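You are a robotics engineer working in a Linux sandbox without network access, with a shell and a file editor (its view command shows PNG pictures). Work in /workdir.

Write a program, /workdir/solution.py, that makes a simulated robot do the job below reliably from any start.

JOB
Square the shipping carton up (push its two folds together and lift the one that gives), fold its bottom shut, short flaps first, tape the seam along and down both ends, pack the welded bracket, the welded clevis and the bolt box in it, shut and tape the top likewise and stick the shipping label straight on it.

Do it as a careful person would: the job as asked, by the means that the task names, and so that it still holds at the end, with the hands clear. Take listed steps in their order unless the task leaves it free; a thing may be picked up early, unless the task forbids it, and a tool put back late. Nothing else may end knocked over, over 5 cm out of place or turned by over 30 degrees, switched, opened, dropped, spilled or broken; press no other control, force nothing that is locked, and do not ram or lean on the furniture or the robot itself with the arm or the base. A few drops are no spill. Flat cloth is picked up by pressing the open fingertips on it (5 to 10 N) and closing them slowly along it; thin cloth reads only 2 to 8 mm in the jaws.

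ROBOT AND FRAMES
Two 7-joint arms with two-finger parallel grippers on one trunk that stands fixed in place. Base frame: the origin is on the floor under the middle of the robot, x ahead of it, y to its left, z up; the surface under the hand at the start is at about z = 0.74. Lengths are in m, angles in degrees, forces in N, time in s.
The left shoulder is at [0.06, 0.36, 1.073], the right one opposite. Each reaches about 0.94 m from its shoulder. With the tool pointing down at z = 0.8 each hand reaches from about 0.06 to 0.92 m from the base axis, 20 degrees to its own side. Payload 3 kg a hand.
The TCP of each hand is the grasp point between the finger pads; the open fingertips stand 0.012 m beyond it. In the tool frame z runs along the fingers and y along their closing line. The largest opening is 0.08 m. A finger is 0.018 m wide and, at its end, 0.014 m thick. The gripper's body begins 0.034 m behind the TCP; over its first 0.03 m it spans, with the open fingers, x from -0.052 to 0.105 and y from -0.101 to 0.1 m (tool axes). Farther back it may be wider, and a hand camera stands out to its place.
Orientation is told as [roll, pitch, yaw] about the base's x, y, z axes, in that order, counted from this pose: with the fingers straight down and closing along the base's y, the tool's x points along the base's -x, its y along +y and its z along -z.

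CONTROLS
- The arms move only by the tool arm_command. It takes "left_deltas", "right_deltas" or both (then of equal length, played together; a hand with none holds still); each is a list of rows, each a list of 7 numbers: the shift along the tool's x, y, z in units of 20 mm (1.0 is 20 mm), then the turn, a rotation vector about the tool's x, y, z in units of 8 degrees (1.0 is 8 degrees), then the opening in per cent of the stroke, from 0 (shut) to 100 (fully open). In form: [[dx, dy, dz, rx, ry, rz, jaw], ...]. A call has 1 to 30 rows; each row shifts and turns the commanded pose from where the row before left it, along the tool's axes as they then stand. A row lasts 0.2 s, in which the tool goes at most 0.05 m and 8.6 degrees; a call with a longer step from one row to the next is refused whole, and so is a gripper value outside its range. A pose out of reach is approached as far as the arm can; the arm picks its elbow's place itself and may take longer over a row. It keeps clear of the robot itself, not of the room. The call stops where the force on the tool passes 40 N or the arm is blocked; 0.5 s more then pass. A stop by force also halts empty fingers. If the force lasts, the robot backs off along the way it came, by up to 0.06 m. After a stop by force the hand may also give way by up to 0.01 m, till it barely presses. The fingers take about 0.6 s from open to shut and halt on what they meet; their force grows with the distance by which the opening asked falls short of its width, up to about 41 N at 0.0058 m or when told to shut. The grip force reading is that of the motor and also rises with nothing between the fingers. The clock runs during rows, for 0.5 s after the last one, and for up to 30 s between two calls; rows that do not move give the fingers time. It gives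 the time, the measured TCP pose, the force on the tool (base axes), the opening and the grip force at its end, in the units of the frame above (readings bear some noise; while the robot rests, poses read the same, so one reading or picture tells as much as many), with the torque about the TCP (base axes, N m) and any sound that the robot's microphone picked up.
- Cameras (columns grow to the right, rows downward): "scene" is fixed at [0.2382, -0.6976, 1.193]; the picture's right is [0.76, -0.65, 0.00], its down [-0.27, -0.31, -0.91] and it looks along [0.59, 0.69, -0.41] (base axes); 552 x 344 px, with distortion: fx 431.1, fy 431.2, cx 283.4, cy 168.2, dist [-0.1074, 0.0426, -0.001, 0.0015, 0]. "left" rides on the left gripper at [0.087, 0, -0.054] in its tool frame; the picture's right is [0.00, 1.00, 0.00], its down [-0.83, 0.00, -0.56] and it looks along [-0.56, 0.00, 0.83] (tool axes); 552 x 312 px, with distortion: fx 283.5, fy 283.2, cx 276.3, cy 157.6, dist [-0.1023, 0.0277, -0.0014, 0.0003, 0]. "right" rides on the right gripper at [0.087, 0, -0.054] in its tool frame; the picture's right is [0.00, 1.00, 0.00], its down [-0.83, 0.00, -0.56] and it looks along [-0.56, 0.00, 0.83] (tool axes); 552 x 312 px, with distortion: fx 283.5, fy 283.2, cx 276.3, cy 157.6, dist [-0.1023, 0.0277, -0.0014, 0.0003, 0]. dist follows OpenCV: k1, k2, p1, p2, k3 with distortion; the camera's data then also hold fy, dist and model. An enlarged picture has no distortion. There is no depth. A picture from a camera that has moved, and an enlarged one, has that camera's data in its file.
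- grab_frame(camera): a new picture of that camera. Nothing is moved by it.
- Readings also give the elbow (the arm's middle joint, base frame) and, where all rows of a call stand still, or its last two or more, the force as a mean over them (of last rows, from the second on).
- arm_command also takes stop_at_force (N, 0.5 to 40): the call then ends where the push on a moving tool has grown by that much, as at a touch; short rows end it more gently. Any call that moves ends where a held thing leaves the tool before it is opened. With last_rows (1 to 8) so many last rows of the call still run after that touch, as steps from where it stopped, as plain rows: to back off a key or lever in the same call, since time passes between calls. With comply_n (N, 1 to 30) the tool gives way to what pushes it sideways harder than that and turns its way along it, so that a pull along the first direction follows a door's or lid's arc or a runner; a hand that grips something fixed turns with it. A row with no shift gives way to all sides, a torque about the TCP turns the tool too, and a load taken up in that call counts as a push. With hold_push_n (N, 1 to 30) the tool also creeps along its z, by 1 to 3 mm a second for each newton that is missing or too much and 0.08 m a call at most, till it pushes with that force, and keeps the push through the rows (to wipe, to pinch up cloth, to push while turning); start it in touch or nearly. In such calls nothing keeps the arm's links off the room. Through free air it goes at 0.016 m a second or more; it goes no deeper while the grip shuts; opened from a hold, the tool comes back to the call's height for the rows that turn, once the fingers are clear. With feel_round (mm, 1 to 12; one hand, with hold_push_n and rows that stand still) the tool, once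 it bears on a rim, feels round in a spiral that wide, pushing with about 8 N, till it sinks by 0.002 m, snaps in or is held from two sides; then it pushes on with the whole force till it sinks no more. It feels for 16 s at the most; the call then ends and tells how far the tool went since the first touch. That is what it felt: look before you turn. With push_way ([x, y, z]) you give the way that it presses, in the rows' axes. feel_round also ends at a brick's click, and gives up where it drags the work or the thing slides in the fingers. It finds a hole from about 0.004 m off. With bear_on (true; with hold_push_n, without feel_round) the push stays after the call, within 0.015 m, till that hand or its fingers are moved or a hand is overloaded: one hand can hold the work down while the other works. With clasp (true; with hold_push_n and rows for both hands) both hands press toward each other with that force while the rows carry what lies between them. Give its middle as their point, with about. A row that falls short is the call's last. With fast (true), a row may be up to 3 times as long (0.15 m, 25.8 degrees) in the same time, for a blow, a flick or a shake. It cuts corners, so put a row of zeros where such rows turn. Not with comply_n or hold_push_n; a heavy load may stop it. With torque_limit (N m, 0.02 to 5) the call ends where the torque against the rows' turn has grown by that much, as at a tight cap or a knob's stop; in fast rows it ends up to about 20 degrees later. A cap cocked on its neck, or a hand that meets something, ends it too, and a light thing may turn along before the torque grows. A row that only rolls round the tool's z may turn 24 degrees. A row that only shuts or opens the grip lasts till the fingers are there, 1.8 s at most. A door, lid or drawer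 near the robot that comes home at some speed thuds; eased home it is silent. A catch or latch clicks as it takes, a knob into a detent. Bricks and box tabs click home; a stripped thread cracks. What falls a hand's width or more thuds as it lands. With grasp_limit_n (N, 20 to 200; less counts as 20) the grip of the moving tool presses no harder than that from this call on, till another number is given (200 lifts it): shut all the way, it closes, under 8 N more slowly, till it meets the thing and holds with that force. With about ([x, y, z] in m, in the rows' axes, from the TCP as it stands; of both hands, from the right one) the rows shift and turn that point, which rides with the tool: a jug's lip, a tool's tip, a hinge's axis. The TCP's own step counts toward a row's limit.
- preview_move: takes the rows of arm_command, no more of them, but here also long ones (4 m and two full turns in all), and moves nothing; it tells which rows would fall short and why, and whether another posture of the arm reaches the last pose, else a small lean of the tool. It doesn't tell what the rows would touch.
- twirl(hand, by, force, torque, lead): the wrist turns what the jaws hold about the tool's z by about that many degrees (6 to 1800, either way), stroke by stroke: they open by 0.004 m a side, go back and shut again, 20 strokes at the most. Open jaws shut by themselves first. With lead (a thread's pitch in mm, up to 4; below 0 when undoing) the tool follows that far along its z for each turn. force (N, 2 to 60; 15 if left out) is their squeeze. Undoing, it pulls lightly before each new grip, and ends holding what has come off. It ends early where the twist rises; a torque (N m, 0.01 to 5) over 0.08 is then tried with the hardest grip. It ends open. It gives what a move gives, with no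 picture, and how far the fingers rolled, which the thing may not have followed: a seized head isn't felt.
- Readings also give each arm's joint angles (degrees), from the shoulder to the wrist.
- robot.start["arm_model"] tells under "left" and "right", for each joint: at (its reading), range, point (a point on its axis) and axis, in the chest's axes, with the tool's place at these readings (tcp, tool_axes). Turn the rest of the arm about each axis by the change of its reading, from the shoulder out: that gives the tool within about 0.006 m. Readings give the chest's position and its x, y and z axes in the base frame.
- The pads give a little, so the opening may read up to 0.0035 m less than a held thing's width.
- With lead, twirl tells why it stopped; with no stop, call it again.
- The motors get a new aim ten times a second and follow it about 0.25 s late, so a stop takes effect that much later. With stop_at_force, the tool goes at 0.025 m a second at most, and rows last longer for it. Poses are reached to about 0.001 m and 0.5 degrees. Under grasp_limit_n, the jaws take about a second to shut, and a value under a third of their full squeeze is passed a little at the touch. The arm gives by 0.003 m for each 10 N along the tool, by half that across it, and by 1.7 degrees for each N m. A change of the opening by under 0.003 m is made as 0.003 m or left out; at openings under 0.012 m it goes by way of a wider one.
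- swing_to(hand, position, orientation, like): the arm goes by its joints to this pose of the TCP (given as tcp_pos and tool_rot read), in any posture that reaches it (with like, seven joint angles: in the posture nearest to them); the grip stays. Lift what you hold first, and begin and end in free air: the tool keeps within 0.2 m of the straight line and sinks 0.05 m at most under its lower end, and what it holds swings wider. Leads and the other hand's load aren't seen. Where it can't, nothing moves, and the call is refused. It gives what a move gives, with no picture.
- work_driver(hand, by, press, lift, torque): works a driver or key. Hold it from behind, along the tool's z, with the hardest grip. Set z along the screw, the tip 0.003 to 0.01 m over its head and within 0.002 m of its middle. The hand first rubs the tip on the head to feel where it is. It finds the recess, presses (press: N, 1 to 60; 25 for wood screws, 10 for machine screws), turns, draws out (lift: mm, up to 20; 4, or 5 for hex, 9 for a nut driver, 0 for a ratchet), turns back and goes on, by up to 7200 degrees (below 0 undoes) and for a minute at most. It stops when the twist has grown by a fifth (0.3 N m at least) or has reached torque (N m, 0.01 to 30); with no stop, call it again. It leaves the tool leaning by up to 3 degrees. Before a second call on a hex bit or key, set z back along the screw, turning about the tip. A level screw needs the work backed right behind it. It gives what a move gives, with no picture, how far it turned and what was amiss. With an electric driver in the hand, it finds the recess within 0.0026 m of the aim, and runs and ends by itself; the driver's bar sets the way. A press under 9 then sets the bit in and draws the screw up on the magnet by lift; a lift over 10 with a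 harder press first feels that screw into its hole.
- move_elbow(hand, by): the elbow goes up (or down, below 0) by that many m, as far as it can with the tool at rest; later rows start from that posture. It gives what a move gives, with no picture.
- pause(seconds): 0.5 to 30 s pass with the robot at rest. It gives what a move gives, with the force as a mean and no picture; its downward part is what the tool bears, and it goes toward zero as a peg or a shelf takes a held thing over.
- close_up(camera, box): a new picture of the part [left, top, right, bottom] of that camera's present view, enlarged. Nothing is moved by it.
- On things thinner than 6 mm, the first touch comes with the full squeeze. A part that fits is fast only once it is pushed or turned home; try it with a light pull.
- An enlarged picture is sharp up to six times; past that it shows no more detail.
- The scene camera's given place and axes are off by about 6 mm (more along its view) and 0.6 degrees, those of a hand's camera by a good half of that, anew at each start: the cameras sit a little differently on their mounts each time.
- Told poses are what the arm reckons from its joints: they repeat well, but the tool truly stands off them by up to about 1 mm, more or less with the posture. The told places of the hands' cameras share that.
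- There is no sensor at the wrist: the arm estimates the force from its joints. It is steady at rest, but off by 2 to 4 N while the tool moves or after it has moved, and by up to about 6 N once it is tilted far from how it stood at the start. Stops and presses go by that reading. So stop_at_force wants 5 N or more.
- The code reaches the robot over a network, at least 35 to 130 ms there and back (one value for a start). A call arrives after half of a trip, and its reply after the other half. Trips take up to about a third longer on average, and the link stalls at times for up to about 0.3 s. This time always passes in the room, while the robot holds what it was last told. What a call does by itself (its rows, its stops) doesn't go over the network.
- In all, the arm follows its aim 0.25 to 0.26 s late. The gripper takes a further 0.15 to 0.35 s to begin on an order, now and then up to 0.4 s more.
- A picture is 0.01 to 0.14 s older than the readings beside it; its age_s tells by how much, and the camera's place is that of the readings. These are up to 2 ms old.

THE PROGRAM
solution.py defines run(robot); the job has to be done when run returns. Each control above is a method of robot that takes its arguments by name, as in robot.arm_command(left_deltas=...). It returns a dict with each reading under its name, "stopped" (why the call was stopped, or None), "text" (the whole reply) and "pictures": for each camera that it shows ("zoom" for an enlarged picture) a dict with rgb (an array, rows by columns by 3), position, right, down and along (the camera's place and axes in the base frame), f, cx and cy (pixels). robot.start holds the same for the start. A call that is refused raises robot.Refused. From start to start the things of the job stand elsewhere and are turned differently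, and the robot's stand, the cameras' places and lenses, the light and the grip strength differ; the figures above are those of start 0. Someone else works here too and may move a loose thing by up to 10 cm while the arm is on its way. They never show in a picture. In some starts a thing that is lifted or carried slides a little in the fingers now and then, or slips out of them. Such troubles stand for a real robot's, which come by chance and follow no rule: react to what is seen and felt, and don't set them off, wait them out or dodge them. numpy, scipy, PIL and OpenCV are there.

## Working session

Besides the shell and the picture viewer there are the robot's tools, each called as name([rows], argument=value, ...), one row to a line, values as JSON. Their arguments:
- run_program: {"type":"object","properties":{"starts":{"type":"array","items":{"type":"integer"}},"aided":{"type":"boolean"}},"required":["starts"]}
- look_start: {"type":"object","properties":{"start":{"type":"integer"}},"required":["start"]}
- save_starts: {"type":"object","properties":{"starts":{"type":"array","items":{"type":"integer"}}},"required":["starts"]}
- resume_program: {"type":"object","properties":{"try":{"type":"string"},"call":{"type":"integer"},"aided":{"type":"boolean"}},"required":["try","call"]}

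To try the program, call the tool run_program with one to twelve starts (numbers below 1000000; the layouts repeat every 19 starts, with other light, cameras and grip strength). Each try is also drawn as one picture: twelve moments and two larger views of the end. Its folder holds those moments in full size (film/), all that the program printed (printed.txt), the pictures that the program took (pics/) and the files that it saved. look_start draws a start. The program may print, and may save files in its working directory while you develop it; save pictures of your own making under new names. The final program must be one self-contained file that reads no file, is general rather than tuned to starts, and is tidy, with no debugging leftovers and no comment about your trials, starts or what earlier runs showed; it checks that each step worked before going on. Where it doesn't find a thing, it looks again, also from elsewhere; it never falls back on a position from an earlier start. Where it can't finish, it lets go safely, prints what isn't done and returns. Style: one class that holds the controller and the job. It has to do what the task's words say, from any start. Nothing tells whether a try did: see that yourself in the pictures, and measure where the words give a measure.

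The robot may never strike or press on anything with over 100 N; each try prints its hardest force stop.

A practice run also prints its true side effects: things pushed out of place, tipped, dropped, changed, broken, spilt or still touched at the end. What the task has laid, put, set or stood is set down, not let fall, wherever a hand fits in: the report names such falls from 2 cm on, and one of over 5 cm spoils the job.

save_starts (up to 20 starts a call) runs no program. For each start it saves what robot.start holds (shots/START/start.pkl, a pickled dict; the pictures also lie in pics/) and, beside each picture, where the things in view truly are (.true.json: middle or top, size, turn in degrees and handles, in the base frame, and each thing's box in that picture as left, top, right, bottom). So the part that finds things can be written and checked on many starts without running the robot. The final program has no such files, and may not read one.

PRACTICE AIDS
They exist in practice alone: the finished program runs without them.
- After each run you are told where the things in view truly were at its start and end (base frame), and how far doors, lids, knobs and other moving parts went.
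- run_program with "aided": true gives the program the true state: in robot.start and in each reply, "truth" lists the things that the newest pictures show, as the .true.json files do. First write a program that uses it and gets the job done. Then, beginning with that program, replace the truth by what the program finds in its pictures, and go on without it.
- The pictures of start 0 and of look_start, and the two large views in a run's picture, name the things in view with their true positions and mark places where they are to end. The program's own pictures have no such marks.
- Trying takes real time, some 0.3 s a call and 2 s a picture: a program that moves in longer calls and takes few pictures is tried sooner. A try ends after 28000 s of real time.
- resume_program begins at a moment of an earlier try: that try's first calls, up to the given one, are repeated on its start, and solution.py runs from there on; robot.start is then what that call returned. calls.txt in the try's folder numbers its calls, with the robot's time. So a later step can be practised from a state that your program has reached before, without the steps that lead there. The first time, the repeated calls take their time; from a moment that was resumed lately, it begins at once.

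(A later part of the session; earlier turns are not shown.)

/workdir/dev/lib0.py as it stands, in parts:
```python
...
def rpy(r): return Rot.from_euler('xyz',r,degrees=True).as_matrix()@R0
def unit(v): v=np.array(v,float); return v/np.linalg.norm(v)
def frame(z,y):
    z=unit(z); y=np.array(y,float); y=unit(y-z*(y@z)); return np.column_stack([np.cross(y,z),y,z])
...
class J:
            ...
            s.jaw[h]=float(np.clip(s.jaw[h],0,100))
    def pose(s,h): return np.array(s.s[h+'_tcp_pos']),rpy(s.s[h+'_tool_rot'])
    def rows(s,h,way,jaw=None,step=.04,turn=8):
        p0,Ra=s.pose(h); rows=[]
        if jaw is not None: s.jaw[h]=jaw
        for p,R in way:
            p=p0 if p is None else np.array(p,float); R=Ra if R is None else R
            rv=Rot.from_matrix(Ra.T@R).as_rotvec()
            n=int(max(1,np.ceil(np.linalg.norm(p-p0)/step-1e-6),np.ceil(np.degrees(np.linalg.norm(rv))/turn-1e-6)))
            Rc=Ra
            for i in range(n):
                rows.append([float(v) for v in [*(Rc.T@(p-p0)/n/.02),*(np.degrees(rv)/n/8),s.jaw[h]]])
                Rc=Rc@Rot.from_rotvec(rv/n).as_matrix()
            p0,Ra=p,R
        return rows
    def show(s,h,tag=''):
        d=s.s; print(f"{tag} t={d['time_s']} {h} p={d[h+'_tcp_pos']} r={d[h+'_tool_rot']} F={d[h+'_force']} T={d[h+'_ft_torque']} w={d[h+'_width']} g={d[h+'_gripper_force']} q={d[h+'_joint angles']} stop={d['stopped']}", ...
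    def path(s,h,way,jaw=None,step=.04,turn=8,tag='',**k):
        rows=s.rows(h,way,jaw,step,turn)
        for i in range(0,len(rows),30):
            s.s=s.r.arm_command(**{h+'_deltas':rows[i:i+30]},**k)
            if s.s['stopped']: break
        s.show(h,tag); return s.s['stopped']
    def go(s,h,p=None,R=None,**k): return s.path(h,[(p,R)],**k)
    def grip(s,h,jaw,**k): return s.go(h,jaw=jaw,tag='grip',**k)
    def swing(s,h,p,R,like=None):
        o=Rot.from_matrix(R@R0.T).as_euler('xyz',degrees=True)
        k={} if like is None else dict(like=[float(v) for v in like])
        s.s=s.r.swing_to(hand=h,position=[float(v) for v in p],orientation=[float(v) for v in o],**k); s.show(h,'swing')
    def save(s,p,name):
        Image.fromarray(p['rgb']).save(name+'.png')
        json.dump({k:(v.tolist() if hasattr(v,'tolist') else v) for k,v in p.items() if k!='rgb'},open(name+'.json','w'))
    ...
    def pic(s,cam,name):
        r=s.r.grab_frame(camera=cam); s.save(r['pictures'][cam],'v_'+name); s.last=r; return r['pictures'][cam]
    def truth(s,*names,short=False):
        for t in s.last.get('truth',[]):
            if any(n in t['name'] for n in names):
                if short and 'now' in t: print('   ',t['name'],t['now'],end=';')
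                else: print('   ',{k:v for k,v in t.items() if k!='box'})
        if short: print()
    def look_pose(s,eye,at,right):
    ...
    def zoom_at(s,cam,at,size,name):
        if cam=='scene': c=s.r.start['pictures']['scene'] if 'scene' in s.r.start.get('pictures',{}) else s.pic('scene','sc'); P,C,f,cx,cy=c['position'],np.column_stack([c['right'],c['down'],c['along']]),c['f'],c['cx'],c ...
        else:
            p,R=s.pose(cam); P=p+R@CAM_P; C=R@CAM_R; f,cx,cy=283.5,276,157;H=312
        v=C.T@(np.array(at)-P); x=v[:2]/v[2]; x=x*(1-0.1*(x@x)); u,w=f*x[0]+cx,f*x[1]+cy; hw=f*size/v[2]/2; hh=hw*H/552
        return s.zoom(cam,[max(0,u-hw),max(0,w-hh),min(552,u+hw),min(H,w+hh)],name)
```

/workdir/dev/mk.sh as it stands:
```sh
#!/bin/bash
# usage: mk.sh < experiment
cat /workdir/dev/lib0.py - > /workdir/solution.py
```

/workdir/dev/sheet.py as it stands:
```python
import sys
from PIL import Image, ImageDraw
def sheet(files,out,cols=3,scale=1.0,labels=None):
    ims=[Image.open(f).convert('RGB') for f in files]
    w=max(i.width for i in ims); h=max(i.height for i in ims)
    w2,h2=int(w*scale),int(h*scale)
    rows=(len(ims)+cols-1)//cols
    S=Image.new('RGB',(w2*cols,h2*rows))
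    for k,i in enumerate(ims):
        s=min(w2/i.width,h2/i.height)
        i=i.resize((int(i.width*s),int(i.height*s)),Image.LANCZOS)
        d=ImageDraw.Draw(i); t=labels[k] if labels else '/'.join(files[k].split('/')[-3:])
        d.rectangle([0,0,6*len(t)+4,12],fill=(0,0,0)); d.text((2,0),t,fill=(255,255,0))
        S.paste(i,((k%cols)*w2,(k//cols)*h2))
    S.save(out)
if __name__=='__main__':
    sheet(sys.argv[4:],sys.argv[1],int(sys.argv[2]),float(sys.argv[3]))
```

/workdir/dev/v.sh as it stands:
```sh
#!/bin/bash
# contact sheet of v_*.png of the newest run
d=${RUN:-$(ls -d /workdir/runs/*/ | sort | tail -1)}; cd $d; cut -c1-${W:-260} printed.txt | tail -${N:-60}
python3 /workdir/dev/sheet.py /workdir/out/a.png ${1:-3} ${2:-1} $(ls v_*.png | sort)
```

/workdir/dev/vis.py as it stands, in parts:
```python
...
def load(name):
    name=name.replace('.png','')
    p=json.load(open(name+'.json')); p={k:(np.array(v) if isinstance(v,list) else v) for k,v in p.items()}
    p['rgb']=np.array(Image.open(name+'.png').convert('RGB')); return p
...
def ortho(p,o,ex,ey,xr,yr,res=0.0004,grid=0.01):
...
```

run_program(starts=[0])

```text
start 0: the program ran to its end; ended at 20 s after 13 calls; force stops 0; side effects: none; picture: runs/004_start0/film.png
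truly, at the start (base frame, m): shipping carton middle [0.73, -0.075, 0.742], turned -90.0 degrees; welded bracket middle [0.712, 0.127, 0.759], turned -101.0 degrees; shipping carton inside top [0.685, -0.075, 0.818], turned -90.0 degrees; welded clevis middle [0.706, 0.284, 0.759], turned 32.0 degrees; bolt box middle [0.587, 0.106, 0.756], turned 147.0 degrees; shipping label middle [0.82, 0.14, 0.815], turned -90.0 degrees; shipping carton back bottom flap middle [0.641, -0.225, 0.751], turned to 0.0 degrees (shut 90.0, open 0.0); shipping carton right bottom flap middle [0.645, -0.26, 0.744], turned to -0.0 degrees (shut 90.0, open 0.0); shipping carton back wall middle [0.73, -0.225, 0.751], turned to 178.0 degrees (shut 90.0, open 0.0); shipping carton right wall middle [0.73, -0.26, 0.744], turned to 2.0 degrees (shut 90.0, open 0.0); shipping carton front bottom flap middle [0.641, -0.075, 0.742], turned to 0.0 degrees (shut 90.0, open 0.0); shipping carton left bottom flap middle [0.645, -0.04, 0.748], turned to 0.0 degrees (shut 90.0, open 0.0); shipping carton back top flap middle [0.819, -0.225, 0.751], turned to 0.0 degrees (shut 90.0, open 0.0); shipping carton right top flap middle [0.815, -0.26, 0.744], turned to -0.0 degrees (shut 90.0, open 0.0); label feeder middle [0.846, 0.14, 0.777], turned -90.0 degrees; shipping carton left wall middle [0.73, -0.04, 0.748], turned to 2.0 degrees (shut 90.0, open 0.0)
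truly, at the end (base frame, m): shipping carton middle [0.73, -0.075, 0.742], turned -90.0 degrees; welded bracket middle [0.712, 0.127, 0.759], turned -101.0 degrees; shipping carton inside top [0.685, -0.075, 0.818], turned -90.0 degrees; welded clevis middle [0.706, 0.284, 0.759], turned 32.0 degrees; bolt box middle [0.587, 0.106, 0.756], turned 147.0 degrees; shipping label middle [0.82, 0.14, 0.815], turned -90.0 degrees; red tape gun middle [0.744, -0.456, 0.769], turned 10.0 degrees; shipping carton right bottom flap middle [0.645, -0.26, 0.744], turned to -0.0 degrees (shut 90.0, open 0.0); shipping carton right wall middle [0.73, -0.26, 0.744], turned to 2.0 degrees (shut 90.0, open 0.0); label feeder middle [0.846, 0.14, 0.777], turned -90.0 degrees; shipping carton back bottom flap middle [0.641, -0.225, 0.751], turned to 0.0 degrees (shut 90.0, open 0.0); shipping carton right top flap middle [0.815, -0.26, 0.744], turned to -0.0 degrees (shut 90.0, open 0.0); shipping carton back wall middle [0.73, -0.225, 0.751], turned to 178.0 degrees (shut 90.0, open 0.0); shipping carton left bottom flap middle [0.645, -0.04, 0.748], turned to 0.0 degrees (shut 90.0, open 0.0); shipping carton back top flap middle [0.819, -0.225, 0.751], turned to 0.0 degrees (shut 90.0, open 0.0); shipping carton left wall middle [0.73, -0.04, 0.748], turned to 2.0 degrees (shut 90.0, open 0.0)
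truly, parts that move: shipping carton back bottom flap turns from 90 (shut) to 0 (open) degrees: 0 at the start, 0 to 0 on the way, 0 at the end; shipping carton right bottom flap turns from 90 (shut) to 0 (open) degrees: -0 at the start, -0 to -0 on the way, -0 at the end; shipping carton back wall turns from 90 (shut) to 0 (open) degrees: 178 at the start, 178 to 178 on the way, 178 at the end; shipping carton right wall turns from 90 (shut) to 0 (open) degrees: 2 at the start, 2 to 2 on the way, 2 at the end; shipping carton front bottom flap turns from 90 (shut) to 0 (open) degrees: 0 at the start, 0 to 0 on the way, 0 at the end; shipping carton left bottom flap turns from 90 (shut) to 0 (open) degrees: 0 at the start, 0 to 0 on the way, 0 at the end; shipping carton back top flap turns from 90 (shut) to 0 (open) degrees: 0 at the start, 0 to 0 on the way, 0 at the end; shipping carton right top flap turns from 90 (shut) to 0 (open) degrees: -0 at the start, -0 to -0 on the way, -0 at the end
 t=3.0 right p=[0.6997, -0.3999, 1.0005] r=[0.0, -0.2, -90.0] F=[-1.0, -0.2, -0.1] T=[0.26, 0.06, 0.14] w=0.08 g=0.1 q=[5.1, 20.0, -9.6, 102.5, 3.6, 57.8, 84.1] stop=None
 t=6.1 right p=[0.7187, -0.4549, 0.9463] r=[-0.3, 34.1, -179.9] F=[-0.9, -0.9, 0.6] T=[0.28, 0.1, 0.05] w=0.08 g=0.0 q=[26.0, 25.6, -31.2, 117.4, 67.2, 13.6, 118.6] stop=None
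 t=8.2 right p=[0.7978, -0.4441, 0.8975] r=[0.2, 34.3, -179.9] F=[-1.4, -0.5, -0.2] T=[0.13, -0.04, 0.13] w=0.08 g=0.0 q=[41.8, 56.7, -56.5, 97.8, 91.0, 34.0, 118.7] stop=None right hand out of reach, approached as far as the arm can: row 3 (row 3: joint 7 at its end (1 is at the shoulder); short by 0.005 m and 0.0 degrees)
 t=10.1 right p=[0.6181, -0.4798, 0.8956] r=[0.1, 34.4, -180.0] F=[-0.5, -0.6, 1.0] T=[0.32, 0.3, 0.2] w=0.08 g=0.1 q=[55.9, 35.6, -64.5, 131.4, 105.1, 28.7, 89.4] stop=None
 t=13.3 right p=[0.6993, -0.4012, 0.9995] r=[-0.3, 0.1, -89.7] F=[0.5, -0.6, -0.3] T=[0.13, 0.15, 0.04] w=0.08 g=0.0 q=[50.8, 39.6, -66.7, 100.2, 39.3, 67.6, 62.2] stop=None
 t=16.3 right p=[0.7007, -0.3986, 0.9996] r=[0.0, 0.1, 0.0] F=[0.9, 0.0, 0.2] T=[0.09, 0.25, 0.09] w=0.08 g=0.0 q=[41.8, 30.3, -52.8, 101.2, 27.0, 62.3, -20.2] stop=None
 t=19.3 right p=[0.6484, -0.578, 0.8558] r=[-3.2, -29.4, 86.8] F=[0.4, -1.9, 2.4] T=[0.28, 0.14, -0.02] w=0.08 g=0.0 q=[-4.6, 38.6, -26.4, 99.6, 49.6, 66.2, -142.8] stop=None
```

```bash
cd /workdir; d=$(ls -d runs/*/ | tail -1); python3 - $d <<'E'
import sys; sys.path.insert(0,'dev'); from vis import *
d=sys.argv[1]; a=np.radians(10); ex=[np.cos(a),np.sin(a),0]; ey=[-np.sin(a),np.cos(a),0]
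o=[0.744,-0.456,0.796]
A=ortho(load(d+'v_b1'),o,ex,ey,(-.17,.17),(-.075,.075),.00025)
B=ortho(load(d+'v_b2'),o,ex,ey,(.075,.17),(-.055,.025),.00014,.005)
C=ortho(load(d+'v_b3'),[0.744,-0.456,0.789],ex,ey,(-.17,0),(-.08,.06),.00025)
S=np.zeros((A.shape[0]+B.shape[0]+320,1400,3),np.uint8); S[:A.shape[0],:A.shape[1]]=A; y=A.shape[0]; S[y:y+B.shape[0],:B.shape[1]]=B; S[y:y+C.shape[0],700:700+C.shape[1]]=C
y+=B.shape[0]
for k,n in enumerate(['v_d1','v_d2']):
    i=load(d+n)['rgb']; S[y:y+i.shape[0],k*560:k*560+552]=i
Image.fromarray(S).save('out/a.png')
E
```

```text
(no output)
```

View /workdir/out/a.png

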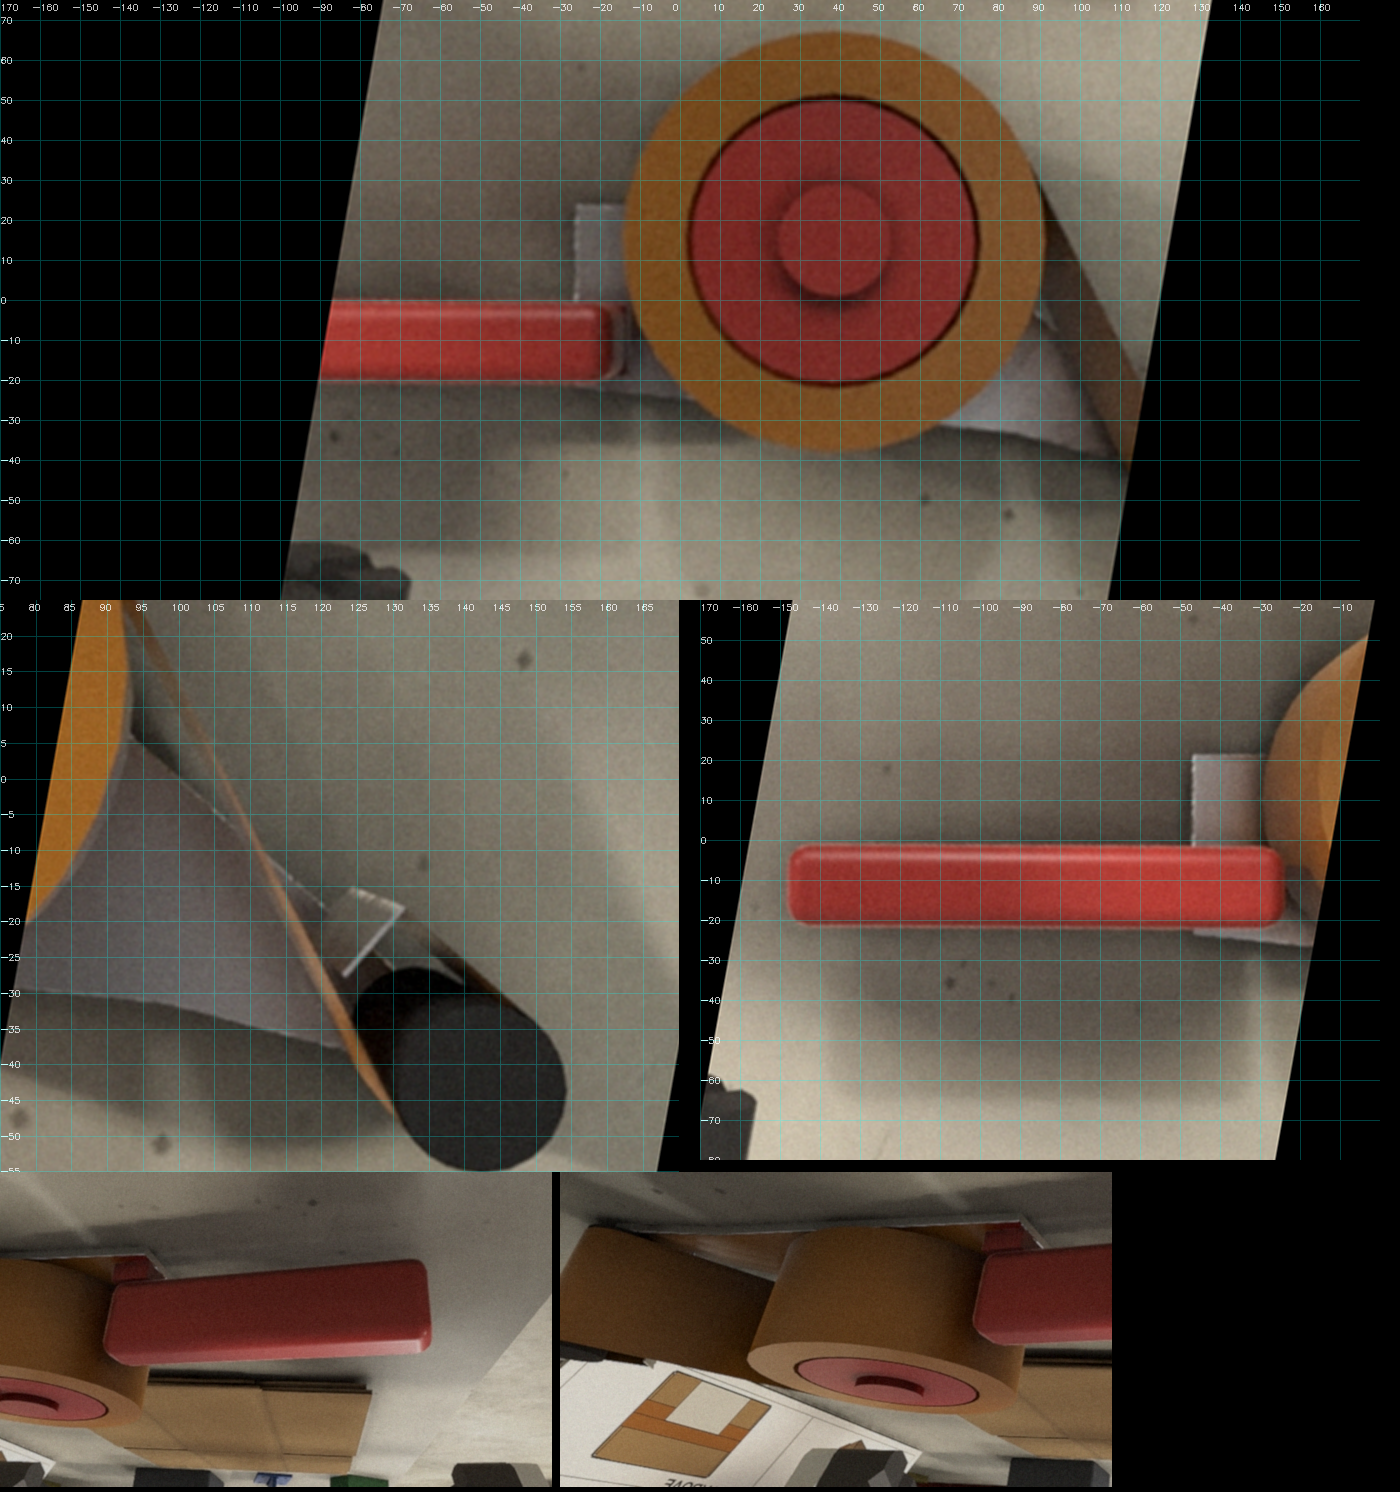

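```bash
cd /workdir; dev/mk.sh <<'E'
def run(robot):
    j=J(robot); h='left'
    c=robot.start['pictures']['scene']; P=c['position']
    p=np.array([0.62,0.0,0.92]); a=unit(p+[0,0,.1]-P); up=unit(np.array([0,0,1])-a*a[2])
    j.go('right',[0.55,-0.45,1.25])
    j.go(h,p,frame(-up,a)); j.zoom_at('scene',p+up*.12,.6,'a')
    j.go(h,p,frame(-up,np.cross(up,a))); j.zoom_at('scene',p+up*.12,.6,'b')
    print(p,a,up)
E
```

```text
(no output)
```

run_program(starts=[0], aided=true)

```text
start 0: the program ran to its end; ended at 8 s after 5 calls; force stops 0; side effects: none; picture: runs/005_start0/film.png
truly, at the start (base frame, m): shipping carton middle [0.73, -0.075, 0.742], turned -90.0 degrees; welded bracket middle [0.712, 0.127, 0.759], turned -101.0 degrees; shipping carton inside top [0.685, -0.075, 0.818], turned -90.0 degrees; welded clevis middle [0.706, 0.284, 0.759], turned 32.0 degrees; bolt box middle [0.587, 0.106, 0.756], turned 147.0 degrees; shipping label middle [0.82, 0.14, 0.815], turned -90.0 degrees; shipping carton back bottom flap middle [0.641, -0.225, 0.751], turned to 0.0 degrees (shut 90.0, open 0.0); shipping carton right bottom flap middle [0.645, -0.26, 0.744], turned to -0.0 degrees (shut 90.0, open 0.0); shipping carton back wall middle [0.73, -0.225, 0.751], turned to 178.0 degrees (shut 90.0, open 0.0); shipping carton right wall middle [0.73, -0.26, 0.744], turned to 2.0 degrees (shut 90.0, open 0.0); shipping carton front bottom flap middle [0.641, -0.075, 0.742], turned to 0.0 degrees (shut 90.0, open 0.0); shipping carton left bottom flap middle [0.645, -0.04, 0.748], turned to 0.0 degrees (shut 90.0, open 0.0); shipping carton back top flap middle [0.819, -0.225, 0.751], turned to 0.0 degrees (shut 90.0, open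 0.0); shipping carton right top flap middle [0.815, -0.26, 0.744], turned to -0.0 degrees (shut 90.0, open 0.0); label feeder middle [0.846, 0.14, 0.777], turned -90.0 degrees; shipping carton left wall middle [0.73, -0.04, 0.748], turned to 2.0 degrees (shut 90.0, open 0.0)
truly, at the end (base frame, m): shipping carton middle [0.73, -0.075, 0.742], turned -90.0 degrees; welded bracket middle [0.712, 0.127, 0.759], turned -101.0 degrees; shipping carton inside top [0.685, -0.075, 0.818], turned -90.0 degrees; welded clevis middle [0.706, 0.284, 0.759], turned 32.0 degrees; bolt box middle [0.587, 0.106, 0.756], turned 147.0 degrees; shipping label middle [0.82, 0.14, 0.815], turned -90.0 degrees; shipping carton left bottom flap middle [0.645, -0.04, 0.748], turned to 0.0 degrees (shut 90.0, open 0.0); shipping carton front bottom flap middle [0.641, -0.075, 0.742], turned to 0.0 degrees (shut 90.0, open 0.0); shipping carton left wall middle [0.73, -0.04, 0.748], turned to 2.0 degrees (shut 90.0, open 0.0); shipping carton left top flap middle [0.815, -0.04, 0.748], turned to 0.0 degrees (shut 90.0, open 0.0); shipping carton front top flap middle [0.819, -0.075, 0.742], turned to 0.0 degrees (shut 90.0, open 0.0); shipping carton back bottom flap middle [0.641, -0.225, 0.751], turned to 0.0 degrees (shut 90.0, open 0.0); shipping carton back wall middle [0.73, -0.225, 0.751], turned to 178.0 degrees (shut 90.0, open 0.0); label feeder middle [0.846, 0.14, 0.777], turned -90.0 degrees; shipping carton right bottom flap middle [0.645, -0.26, 0.744], turned to -0.0 degrees (shut 90.0, open 0.0); shipping carton right wall middle [0.73, -0.26, 0.744], turned to 2.0 degrees (shut 90.0, open 0.0)
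truly, parts that move: shipping carton back bottom flap turns from 90 (shut) to 0 (open) degrees: 0 at the start, 0 to 0 on the way, 0 at the end; shipping carton right bottom flap turns from 90 (shut) to 0 (open) degrees: -0 at the start, -0 to -0 on the way, -0 at the end; shipping carton back wall turns from 90 (shut) to 0 (open) degrees: 178 at the start, 178 to 178 on the way, 178 at the end; shipping carton right wall turns from 90 (shut) to 0 (open) degrees: 2 at the start, 2 to 2 on the way, 2 at the end; shipping carton front bottom flap turns from 90 (shut) to 0 (open) degrees: 0 at the start, 0 to 0 on the way, 0 at the end; shipping carton left bottom flap turns from 90 (shut) to 0 (open) degrees: 0 at the start, 0 to 0 on the way, 0 at the end; shipping carton back top flap turns from 90 (shut) to 0 (open) degrees: 0 at the start, 0 to 0 on the way, 0 at the end; shipping carton right top flap turns from 90 (shut) to 0 (open) degrees: -0 at the start, -0 to -0 on the way, -0 at the end
 t=2.4 right p=[0.5494, -0.4505, 1.25] r=[0.1, -0.1, 0.0] F=[-0.1, 0.7, -1.1] T=[0.02, 0.14, -0.03] w=0.08 g=0.0 q=[-2.4, -11.0, -7.2, 104.5, -1.3, 86.4, -9.5] stop=None
 t=4.5 left p=[0.62, 0.0, 0.9199] r=[-12.3, 0.1, -28.7] F=[-2.1, 1.5, -0.2] T=[-0.19, -0.03, -0.04] w=0.08 g=0.0 q=[15.5, 30.9, 16.8, 100.0, 4.9, 50.1, -1.8] stop=None
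 t=7.7 left p=[0.6191, -0.0006, 0.9199] r=[-0.2, 12.1, 61.5] F=[-1.3, 1.9, 0.4] T=[-0.27, 0.1, 0.1] w=0.08 g=0.1 q=[28.9, 29.6, 1.7, 100.2, 14.6, 50.5, 82.5] stop=None
[0.62 0.   0.92] [ 0.4691  0.8572 -0.2126] [0.1021 0.1865 0.9771]
```

```bash
cd /workdir; d=$(ls -d runs/*/ | tail -1); python3 - $d <<'E'
import sys; sys.path.insert(0,'dev'); from vis import *
d=sys.argv[1]; P=np.array([0.2382,-0.6976,1.193]); p=np.array([0.62,0,0.92]); a=p+[0,0,.1]-P; a/=np.linalg.norm(a); up=np.array([0,0,1])-a*a[2]; up/=np.linalg.norm(up); ex=np.cross(a,up)
A=ortho(load(d+'v_a'),p,ex,up,(-.2,.16),(-.03,.3),.0005,.02)
B=ortho(load(d+'v_b'),p,ex,up,(-.2,.16),(-.03,.3),.0005,.02)
Image.fromarray(np.hstack([A,B])).save('out/a.png')
E
```

```text
(no output)
```

View /workdir/out/a.png

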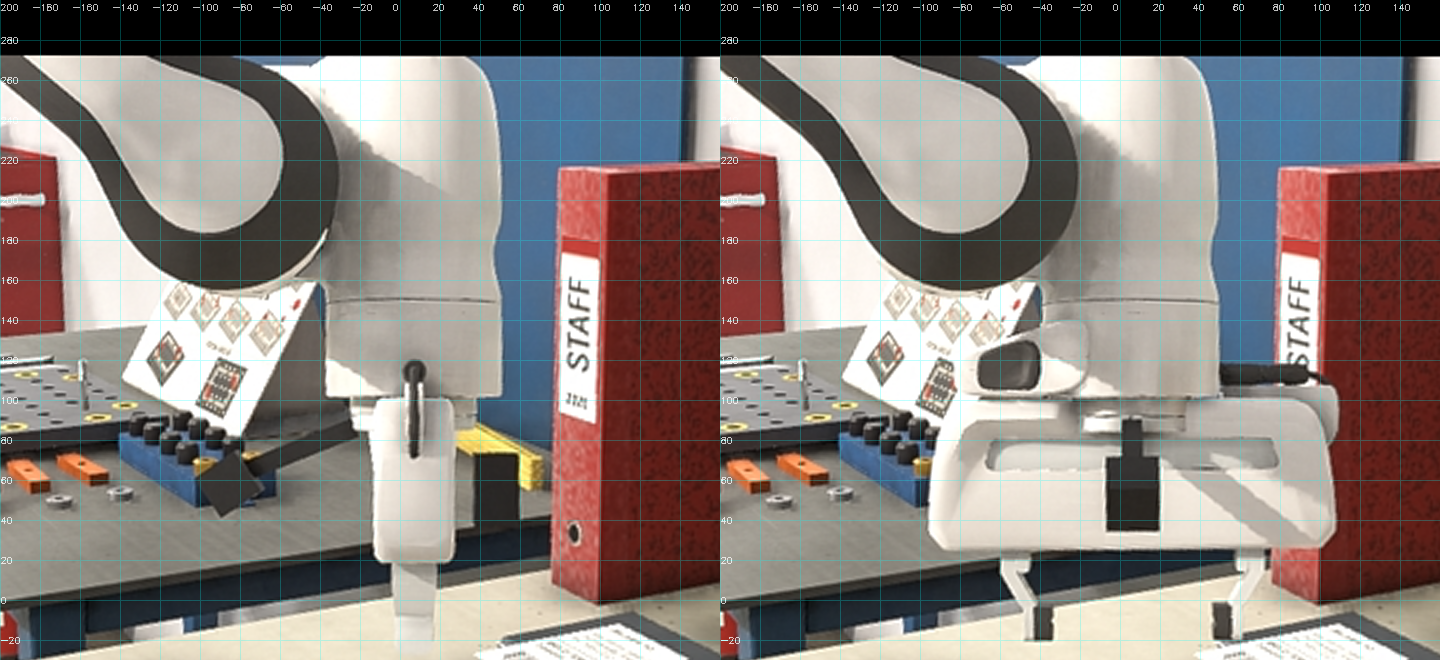

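```bash
cd /workdir; dev/mk.sh <<'E'
def run(robot):
    j=J(robot); L,Rr='left','right'
    Rv=rpy([0,0,-90])
    j.go(L,[0.73,0.052,0.85],Rv,jaw=70); j.go(L,[0.73,0.052,0.754],step=.02)
    j.go(Rr,[0.72,-0.355,0.87],Rv,jaw=70); j.go(Rr,[0.72,-0.355,0.754],step=.02)
    j.go(Rr,[0.72,-0.32,0.754],stop_at_force=6,step=.002); j.show(L)
    j.pic('scene','a'); j.truth('right wall','left wall',short=True)
    p0,_=j.pose(Rr)
    def arc(a): a=np.radians(a); return np.array([p0[0],p0[1]+0.15*(np.cos(np.radians(2))-np.cos(a)),p0[2]+0.15*(np.sin(a)-np.sin(np.radians(2)))])
    for a,b in((2,10),(10,25),(25,45),(45,60)):
        j.path(Rr,[(arc(t),Rv) for t in np.linspace(a,b,8)[1:]],tag=f'arc{b}'); j.show(L)
        j.pic('scene',f'b{b}'); j.truth('right wall',short=True)
    j.go(Rr,j.pose(Rr)[0]+[0,-.05,0]); j.pic('scene','c'); j.truth('right wall',short=True)
E
```

```text
(no output)
```

run_program(starts=[0], aided=true)

```text
start 0: the program ran to its end; ended at 23 s after 16 calls; force stops 0; side effects: none; picture: runs/006_start0/film.png
truly, at the start (base frame, m): shipping carton middle [0.73, -0.075, 0.742], turned -90.0 degrees; welded bracket middle [0.712, 0.127, 0.759], turned -101.0 degrees; shipping carton inside top [0.685, -0.075, 0.818], turned -90.0 degrees; welded clevis middle [0.706, 0.284, 0.759], turned 32.0 degrees; bolt box middle [0.587, 0.106, 0.756], turned 147.0 degrees; shipping label middle [0.82, 0.14, 0.815], turned -90.0 degrees; shipping carton back bottom flap middle [0.641, -0.225, 0.751], turned to 0.0 degrees (shut 90.0, open 0.0); shipping carton right bottom flap middle [0.645, -0.26, 0.744], turned to -0.0 degrees (shut 90.0, open 0.0); shipping carton back wall middle [0.73, -0.225, 0.751], turned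 to 178.0 degrees (shut 90.0, open 0.0); shipping carton right wall middle [0.73, -0.26, 0.744], turned to 2.0 degrees (shut 90.0, open 0.0); shipping carton front bottom flap middle [0.641, -0.075, 0.742], turned to 0.0 degrees (shut 90.0, open 0.0); shipping carton left bottom flap middle [0.645, -0.04, 0.748], turned to 0.0 degrees (shut 90.0, open 0.0); shipping carton back top flap middle [0.819, -0.225, 0.751], turned to 0.0 degrees (shut 90.0, open 0.0); shipping carton right top flap middle [0.815, -0.26, 0.744], turned to -0.0 degrees (shut 90.0, open 0.0); label feeder middle [0.846, 0.14, 0.777], turned -90.0 degrees; shipping carton left wall middle [0.73, -0.04, 0.748], turned to 2.0 degrees (shut 90.0, open 0.0)
truly, at the end (base frame, m): shipping carton middle [0.731, -0.065, 0.742], turned -90.0 degrees; welded bracket middle [0.712, 0.127, 0.759], turned -101.0 degrees; shipping carton inside top [0.686, -0.065, 0.818], turned -90.0 degrees; welded clevis middle [0.706, 0.284, 0.759], turned 32.0 degrees; bolt box middle [0.587, 0.106, 0.756], turned 147.0 degrees; shipping label middle [0.82, 0.14, 0.815], turned -90.0 degrees; shipping carton left wall middle [0.731, -0.03, 0.748], turned to 2.0 degrees (shut 90.0, open 0.0); shipping carton left top flap middle [0.816, -0.03, 0.748], turned to 0.0 degrees (shut 90.0, open 0.0); shipping carton left bottom flap middle [0.646, -0.03, 0.748], turned to 0.0 degrees (shut 90.0, open 0.0); shipping carton right wall middle [0.731, -0.251, 0.744], turned to 2.0 degrees (shut 90.0, open 0.0); label feeder middle [0.846, 0.14, 0.777], turned -90.0 degrees; shipping carton front top flap middle [0.82, -0.065, 0.742], turned to 0.0 degrees (shut 90.0, open 0.0); shipping carton front bottom flap middle [0.642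, -0.065, 0.742], turned to 0.0 degrees (shut 90.0, open 0.0); shipping carton back wall middle [0.731, -0.215, 0.751], turned to 178.0 degrees (shut 90.0, open 0.0); shipping carton right bottom flap middle [0.646, -0.25, 0.744], turned to -0.0 degrees (shut 90.0, open 0.0); shipping carton right top flap middle [0.816, -0.25, 0.744], turned to -0.0 degrees (shut 90.0, open 0.0)
truly, parts that move: shipping carton back bottom flap turns from 90 (shut) to 0 (open) degrees: 0 at the start, 0 to 0 on the way, 0 at the end; shipping carton right bottom flap turns from 90 (shut) to 0 (open) degrees: -0 at the start, -0 to -0 on the way, -0 at the end; shipping carton back wall turns from 90 (shut) to 0 (open) degrees: 178 at the start, 178 to 178 on the way, 178 at the end; shipping carton right wall turns from 90 (shut) to 0 (open) degrees: 2 at the start, 2 to 2 on the way, 2 at the end; shipping carton front bottom flap turns from 90 (shut) to 0 (open) degrees: 0 at the start, 0 to 0 on the way, 0 at the end; shipping carton left bottom flap turns from 90 (shut) to 0 (open) degrees: 0 at the start, 0 to 0 on the way, 0 at the end; shipping carton back top flap turns from 90 (shut) to 0 (open) degrees: 0 at the start, 0 to 0 on the way, 0 at the end; shipping carton right top flap turns from 90 (shut) to 0 (open) degrees: -0 at the start, -0 to -0 on the way, -0 at the end
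got stopped in row 14 (right hand): the force on the tool changed by as much as was asked; the commanded pose now lies on the row's line, as far along as the tool got
 t=12.8 left p=[0.7307, 0.0536, 0.7539] r=[0.0, 0.1, -90.0] F=[-2.0, 2.3, -0.9] T=[-0.11, -0.17, 0.06] w=0.0561 g=0.0 q=[13.3, 60.5, 15.4, 73.7, -18.1, 48.1, -56.7] stop=stopped in row 14 (right hand): the force on the tool changed by as much as was asked; the commanded pose now lies on the row's line, as far along as the tool got stopped in row 14 (right hand): the force on the tool changed by as much as was asked; the commanded pose now lies on the row's line, as far along as the tool got
    shipping carton left wall 2.0;    shipping carton right wall 2.0;
arc10 t=15.0 right p=[0.7197, -0.3322, 0.7753] r=[0.1, 0.2, -90.0] F=[-0.1, -0.1, -0.6] T=[0.13, 0.11, 0.04] w=0.0561 g=0.0 q=[10.1, 44.3, -8.2, 99.8, 10.0, 36.5, 86.2] stop=None
 t=15.0 left p=[0.7306, 0.0535, 0.7539] r=[0.0, 0.0, -90.0] F=[-1.9, 1.2, -0.6] T=[-0.07, -0.15, 0.11] w=0.0561 g=0.1 q=[13.3, 60.6, 15.4, 73.7, -18.1, 48.1, -56.6] stop=None
    shipping carton right wall 2.0;
arc25 t=17.2 right p=[0.7193, -0.3191, 0.8126] r=[0.1, 0.2, -90.0] F=[1.0, -0.2, 0.3] T=[0.13, 0.13, -0.03] w=0.0561 g=0.1 q=[11.8, 40.0, -8.9, 100.9, 9.3, 39.7, 87.7] stop=None
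 t=17.2 left p=[0.7307, 0.0535, 0.7538] r=[0.0, 0.0, -90.0] F=[-2.0, 1.3, -0.9] T=[-0.07, -0.14, 0.08] w=0.0561 g=0.1 q=[13.3, 60.6, 15.4, 73.7, -18.1, 48.1, -56.6] stop=None
    shipping carton right wall 2.0;
arc45 t=19.4 right p=[0.7195, -0.2898, 0.8547] r=[-0.3, -0.2, -90.0] F=[0.0, -2.0, 1.1] T=[0.34, 0.01, -0.02] w=0.0561 g=0.1 q=[14.9, 36.0, -9.7, 100.6, 7.9, 44.4, 91.3] stop=None
 t=19.4 left p=[0.7307, 0.0535, 0.7538] r=[0.0, 0.0, -90.0] F=[-1.8, 1.5, -1.0] T=[-0.16, -0.1, 0.02] w=0.0561 g=0.0 q=[13.3, 60.6, 15.4, 73.7, -18.1, 48.1, -56.6] stop=None
    shipping carton right wall 2.0;
arc60 t=21.6 right p=[0.7187, -0.2575, 0.8786] r=[0.4, -0.1, -90.0] F=[-0.2, 1.0, 0.2] T=[0.08, 0.12, 0.01] w=0.0561 g=0.0 q=[17.5, 33.8, -9.7, 100.3, 7.2, 46.0, 94.5] stop=None
 t=21.6 left p=[0.7307, 0.0535, 0.7539] r=[0.0, 0.0, -90.0] F=[-1.5, 1.7, -0.9] T=[-0.17, -0.01, 0.07] w=0.0561 g=0.0 q=[13.3, 60.5, 15.4, 73.7, -18.1, 48.1, -56.6] stop=None
    shipping carton right wall 2.0;
 t=22.8 right p=[0.7189, -0.3082, 0.8789] r=[0.4, 0.0, -90.0] F=[-1.4, 0.5, 0.0] T=[0.09, 0.09, 0.06] w=0.0561 g=0.0 q=[13.9, 33.0, -10.4, 101.9, 7.9, 45.4, 89.6] stop=None
    shipping carton right wall 2.0;
```

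```bash
cd /workdir; N=0 dev/v.sh
```

```text
(no output)
```

View /workdir/out/a.png

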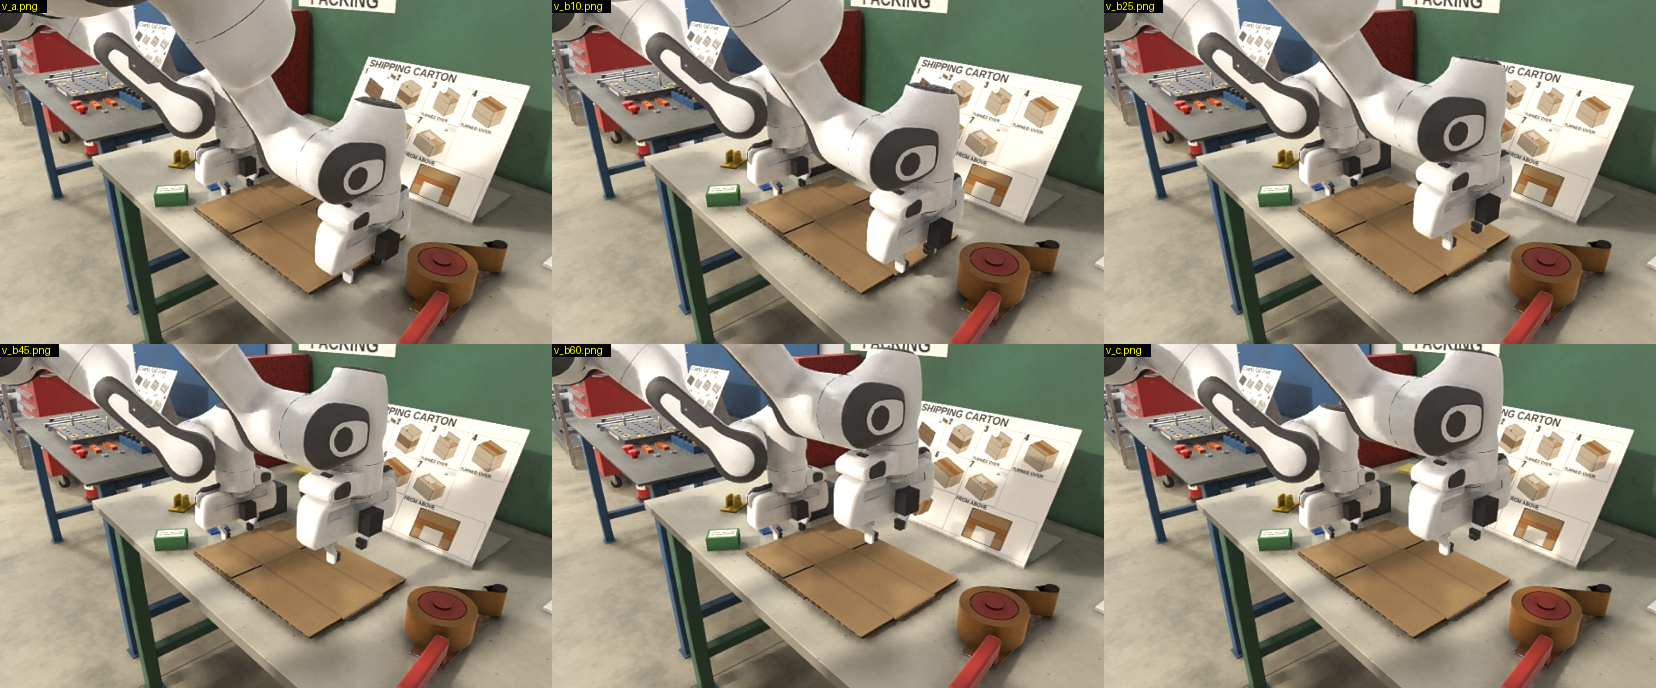

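```bash
cd /workdir; python3 - <<'E'
s=open('dev/lib0.py').read()
s=s.replace("""    def pose(s,h): return""","""        s.cmd={h:s.pose(h) for h in s.jaw}; s.f=open('log.txt','w')
    def log(s,*a,**k): print(*a,file=s.f,flush=True,**k)
    def pose(s,h): return""")
s=s.replace("p0,Ra=s.pose(h); rows=[]","p0,Ra=s.cmd[h]; rows=[]")
s=s.replace("""            p0,Ra=p,R
        return rows""","""            p0,Ra=p,R
        s.cmd[h]=(p0,Ra)
        return rows""")
s=s.replace("""            if s.s['stopped']: break
""","""            if s.s['stopped']: s.cmd[h]=s.pose(h); break
        if 'out of reach' in s.s['text'] or 'hold_push_n' in k or 'comply_n' in k: s.cmd[h]=s.pose(h)
""")
s=s.replace("**k); s.show(h,'swing')","**k); s.cmd[h]=s.pose(h); s.show(h,'swing')")
a=s.index("    def show("); b=s.index("    def path(")
s=s[:a]+'''    def show(s,h,tag=''):
        d=s.s; e=1000*(s.pose(h)[0]-s.cmd[h][0]); er=np.degrees(Rot.from_matrix(s.pose(h)[1]@s.cmd[h][1].T).as_rotvec())
        f=lambda v,n=1:' '.join(f'{x:.{n}f}' for x in v)
        s.log(f"{tag} t={d['time_s']} {h[0]} p={f(np.array(d[h+'_tcp_pos'])*1000)} e={f(e)} r={f(d[h+'_tool_rot'],0)} er={f(er)} F={f(d[h+'_force'])} T={f(d[h+'_ft_torque'],2)} w={d[h+'_width']*1000:.1f} g={d[h+'_gripper_force']} q={f(d[h+'_joint angles'],0)}", *[l[:150] for l in d['text'].split('\\n') if not l.startswith(('left_','right_','time_s','chest','left joints','right joints'))])
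    def both(s,wl,wr,jl=None,jr=None,tag='',**k):
        A=s.rows('left',wl,jl,1,99); B=s.rows('right',wr,jr,1,99)
        for i in range(0,len(A),30):
            s.s=s.r.arm_command(left_deltas=A[i:i+30],right_deltas=B[i:i+30],**k)
            if s.s['stopped']: s.cmd={h:s.pose(h) for h in s.cmd}; break
        s.show('left',tag); s.show('right',tag); return s.s['stopped']
    def by(s,h,d,R=None,**k): return s.go(h,s.cmd[h][0]+d,R,**k)
'''+s[b:]
s=s.replace("print('   ',t['name'],t['now'],end=';')","s.log(t['name'].replace('shipping carton ',''),t['now'],end='; ')").replace("else: print('   ',{","else: s.log('   ',{").replace("if short: print()","if short: s.log()")
open('dev/lib0.py','w').write(s)
E
sed -i 's/cut -c1-${W:-260} printed.txt | tail -${N:-60}/cut -c1-${W:-300} log.txt | tail -${N:-60}/' dev/v.sh
dev/mk.sh <<'E'
def run(robot):
    j=J(robot); L,Rr='left','right'
    Rv=rpy([0,0,-90])
    j.go(L,[0.73,0.052,0.85],Rv,jaw=70); j.go(L,[0.73,0.052,0.753],step=.02)
    j.go(Rr,[0.72,-0.355,0.87],Rv,jaw=70); j.go(Rr,[0.72,-0.355,0.753],step=.02)
    j.go(Rr,[0.72,-0.32,0.753],stop_at_force=6,step=.002); j.show(L)
    j.by(Rr,[0,0.005,0],step=.002); j.show(L)
    j.by(Rr,[0,0.0,0]);j.by(Rr,[0,0.0,0]); j.show(L)
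    j.pic('scene','a'); j.truth('right wall','left wall',short=True)
    p0,_=j.cmd[Rr]
    def arc(a): a=np.radians(a); return np.array([p0[0],p0[1]+0.15*(np.cos(np.radians(2))-np.cos(a)),p0[2]+0.15*(np.sin(a)-np.sin(np.radians(2)))])
    for a,b in((2,10),(10,25),(25,45),(45,60)):
        j.path(Rr,[(arc(t),Rv) for t in np.linspace(a,b,8)[1:]],tag=f'arc{b}'); j.show(L)
        j.pic('scene',f'b{b}'); j.truth('right wall',short=True)
    j.by(Rr,[0,-.05,0]); j.pic('scene','c'); j.truth('right wall',short=True)
E
```

```text
(no output)
```

run_program(starts=[0], aided=true)

```text
start 0: the program ran to its end; ended at 26 s after 19 calls; force stops 2, the hardest at 42 N; side effects: dp label feed is still touched; picture: runs/007_start0/film.png
truly, at the start (base frame, m): shipping carton middle [0.73, -0.075, 0.742], turned -90.0 degrees; welded bracket middle [0.712, 0.127, 0.759], turned -101.0 degrees; shipping carton inside top [0.685, -0.075, 0.818], turned -90.0 degrees; welded clevis middle [0.706, 0.284, 0.759], turned 32.0 degrees; bolt box middle [0.587, 0.106, 0.756], turned 147.0 degrees; shipping label middle [0.82, 0.14, 0.815], turned -90.0 degrees; shipping carton back bottom flap middle [0.641, -0.225, 0.751], turned to 0.0 degrees (shut 90.0, open 0.0); shipping carton right bottom flap middle [0.645, -0.26, 0.744], turned to -0.0 degrees (shut 90.0, open 0.0); shipping carton back wall middle [0.73, -0.225, 0.751], turned to 178.0 degrees (shut 90.0, open 0.0); shipping carton right wall middle [0.73, -0.26, 0.744], turned to 2.0 degrees (shut 90.0, open 0.0); shipping carton front bottom flap middle [0.641, -0.075, 0.742], turned to 0.0 degrees (shut 90.0, open 0.0); shipping carton left bottom flap middle [0.645, -0.04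, 0.748], turned to 0.0 degrees (shut 90.0, open 0.0); shipping carton back top flap middle [0.819, -0.225, 0.751], turned to 0.0 degrees (shut 90.0, open 0.0); shipping carton right top flap middle [0.815, -0.26, 0.744], turned to -0.0 degrees (shut 90.0, open 0.0); label feeder middle [0.846, 0.14, 0.777], turned -90.0 degrees; shipping carton left wall middle [0.73, -0.04, 0.748], turned to 2.0 degrees (shut 90.0, open 0.0)
truly, at the end (base frame, m): shipping carton middle [0.732, -0.047, 0.742], turned -90.0 degrees; welded bracket middle [0.712, 0.127, 0.759], turned -101.0 degrees; shipping carton inside top [0.687, -0.046, 0.819], turned -90.0 degrees; welded clevis middle [0.706, 0.284, 0.759], turned 32.0 degrees; bolt box middle [0.587, 0.106, 0.756], turned 147.0 degrees; shipping label middle [0.822, 0.149, 0.815], turned -91.0 degrees; shipping carton left wall middle [0.732, -0.012, 0.748], turned to 2.0 degrees (shut 90.0, open 0.0); shipping carton left top flap middle [0.817, -0.012, 0.748], turned to 0.2 degrees (shut 90.0, open 0.0); shipping carton left bottom flap middle [0.647, -0.011, 0.748], turned to 0.2 degrees (shut 90.0, open 0.0); label feeder middle [0.848, 0.149, 0.777], turned -91.0 degrees; shipping carton front top flap middle [0.821, -0.047, 0.742], turned to -0.0 degrees (shut 90.0, open 0.0); shipping carton front bottom flap middle [0.643, -0.046, 0.742], turned to -0.0 degrees (shut 90.0, open 0.0); red tape gun middle [0.744, -0.456, 0.769], turned 10.0 degrees; shipping carton right wall middle [0.731, -0.232, 0.744], turned to 2.0 degrees (shut 90.0, open 0.0); shipping carton right bottom flap middle [0.646, -0.231, 0.744], turned to -0.0 degrees (shut 90.0, open 0.0); shipping carton back wall middle [0.731, -0.197, 0.751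], turned to 178.0 degrees (shut 90.0, open 0.0)
truly, parts that move: shipping carton back bottom flap turns from 90 (shut) to 0 (open) degrees: 0 at the start, 0 to 0 on the way, 0 at the end; shipping carton right bottom flap turns from 90 (shut) to 0 (open) degrees: -0 at the start, -0 to -0 on the way, -0 at the end; shipping carton back wall turns from 90 (shut) to 0 (open) degrees: 178 at the start, 178 to 178 on the way, 178 at the end; shipping carton right wall turns from 90 (shut) to 0 (open) degrees: 2 at the start, 2 to 2 on the way, 2 at the end; shipping carton front bottom flap turns from 90 (shut) to 0 (open) degrees: 0 at the start, 0 to 0 on the way, -0 at the end; shipping carton left bottom flap turns from 90 (shut) to 0 (open) degrees: 0 at the start, 0 to 0.2 on the way, 0.2 at the end; shipping carton back top flap turns from 90 (shut) to 0 (open) degrees: 0 at the start, 0 to 0 on the way, 0 at the end; shipping carton right top flap turns from 90 (shut) to 0 (open) degrees: -0 at the start, -0 to -0 on the way, -0 at the end
```

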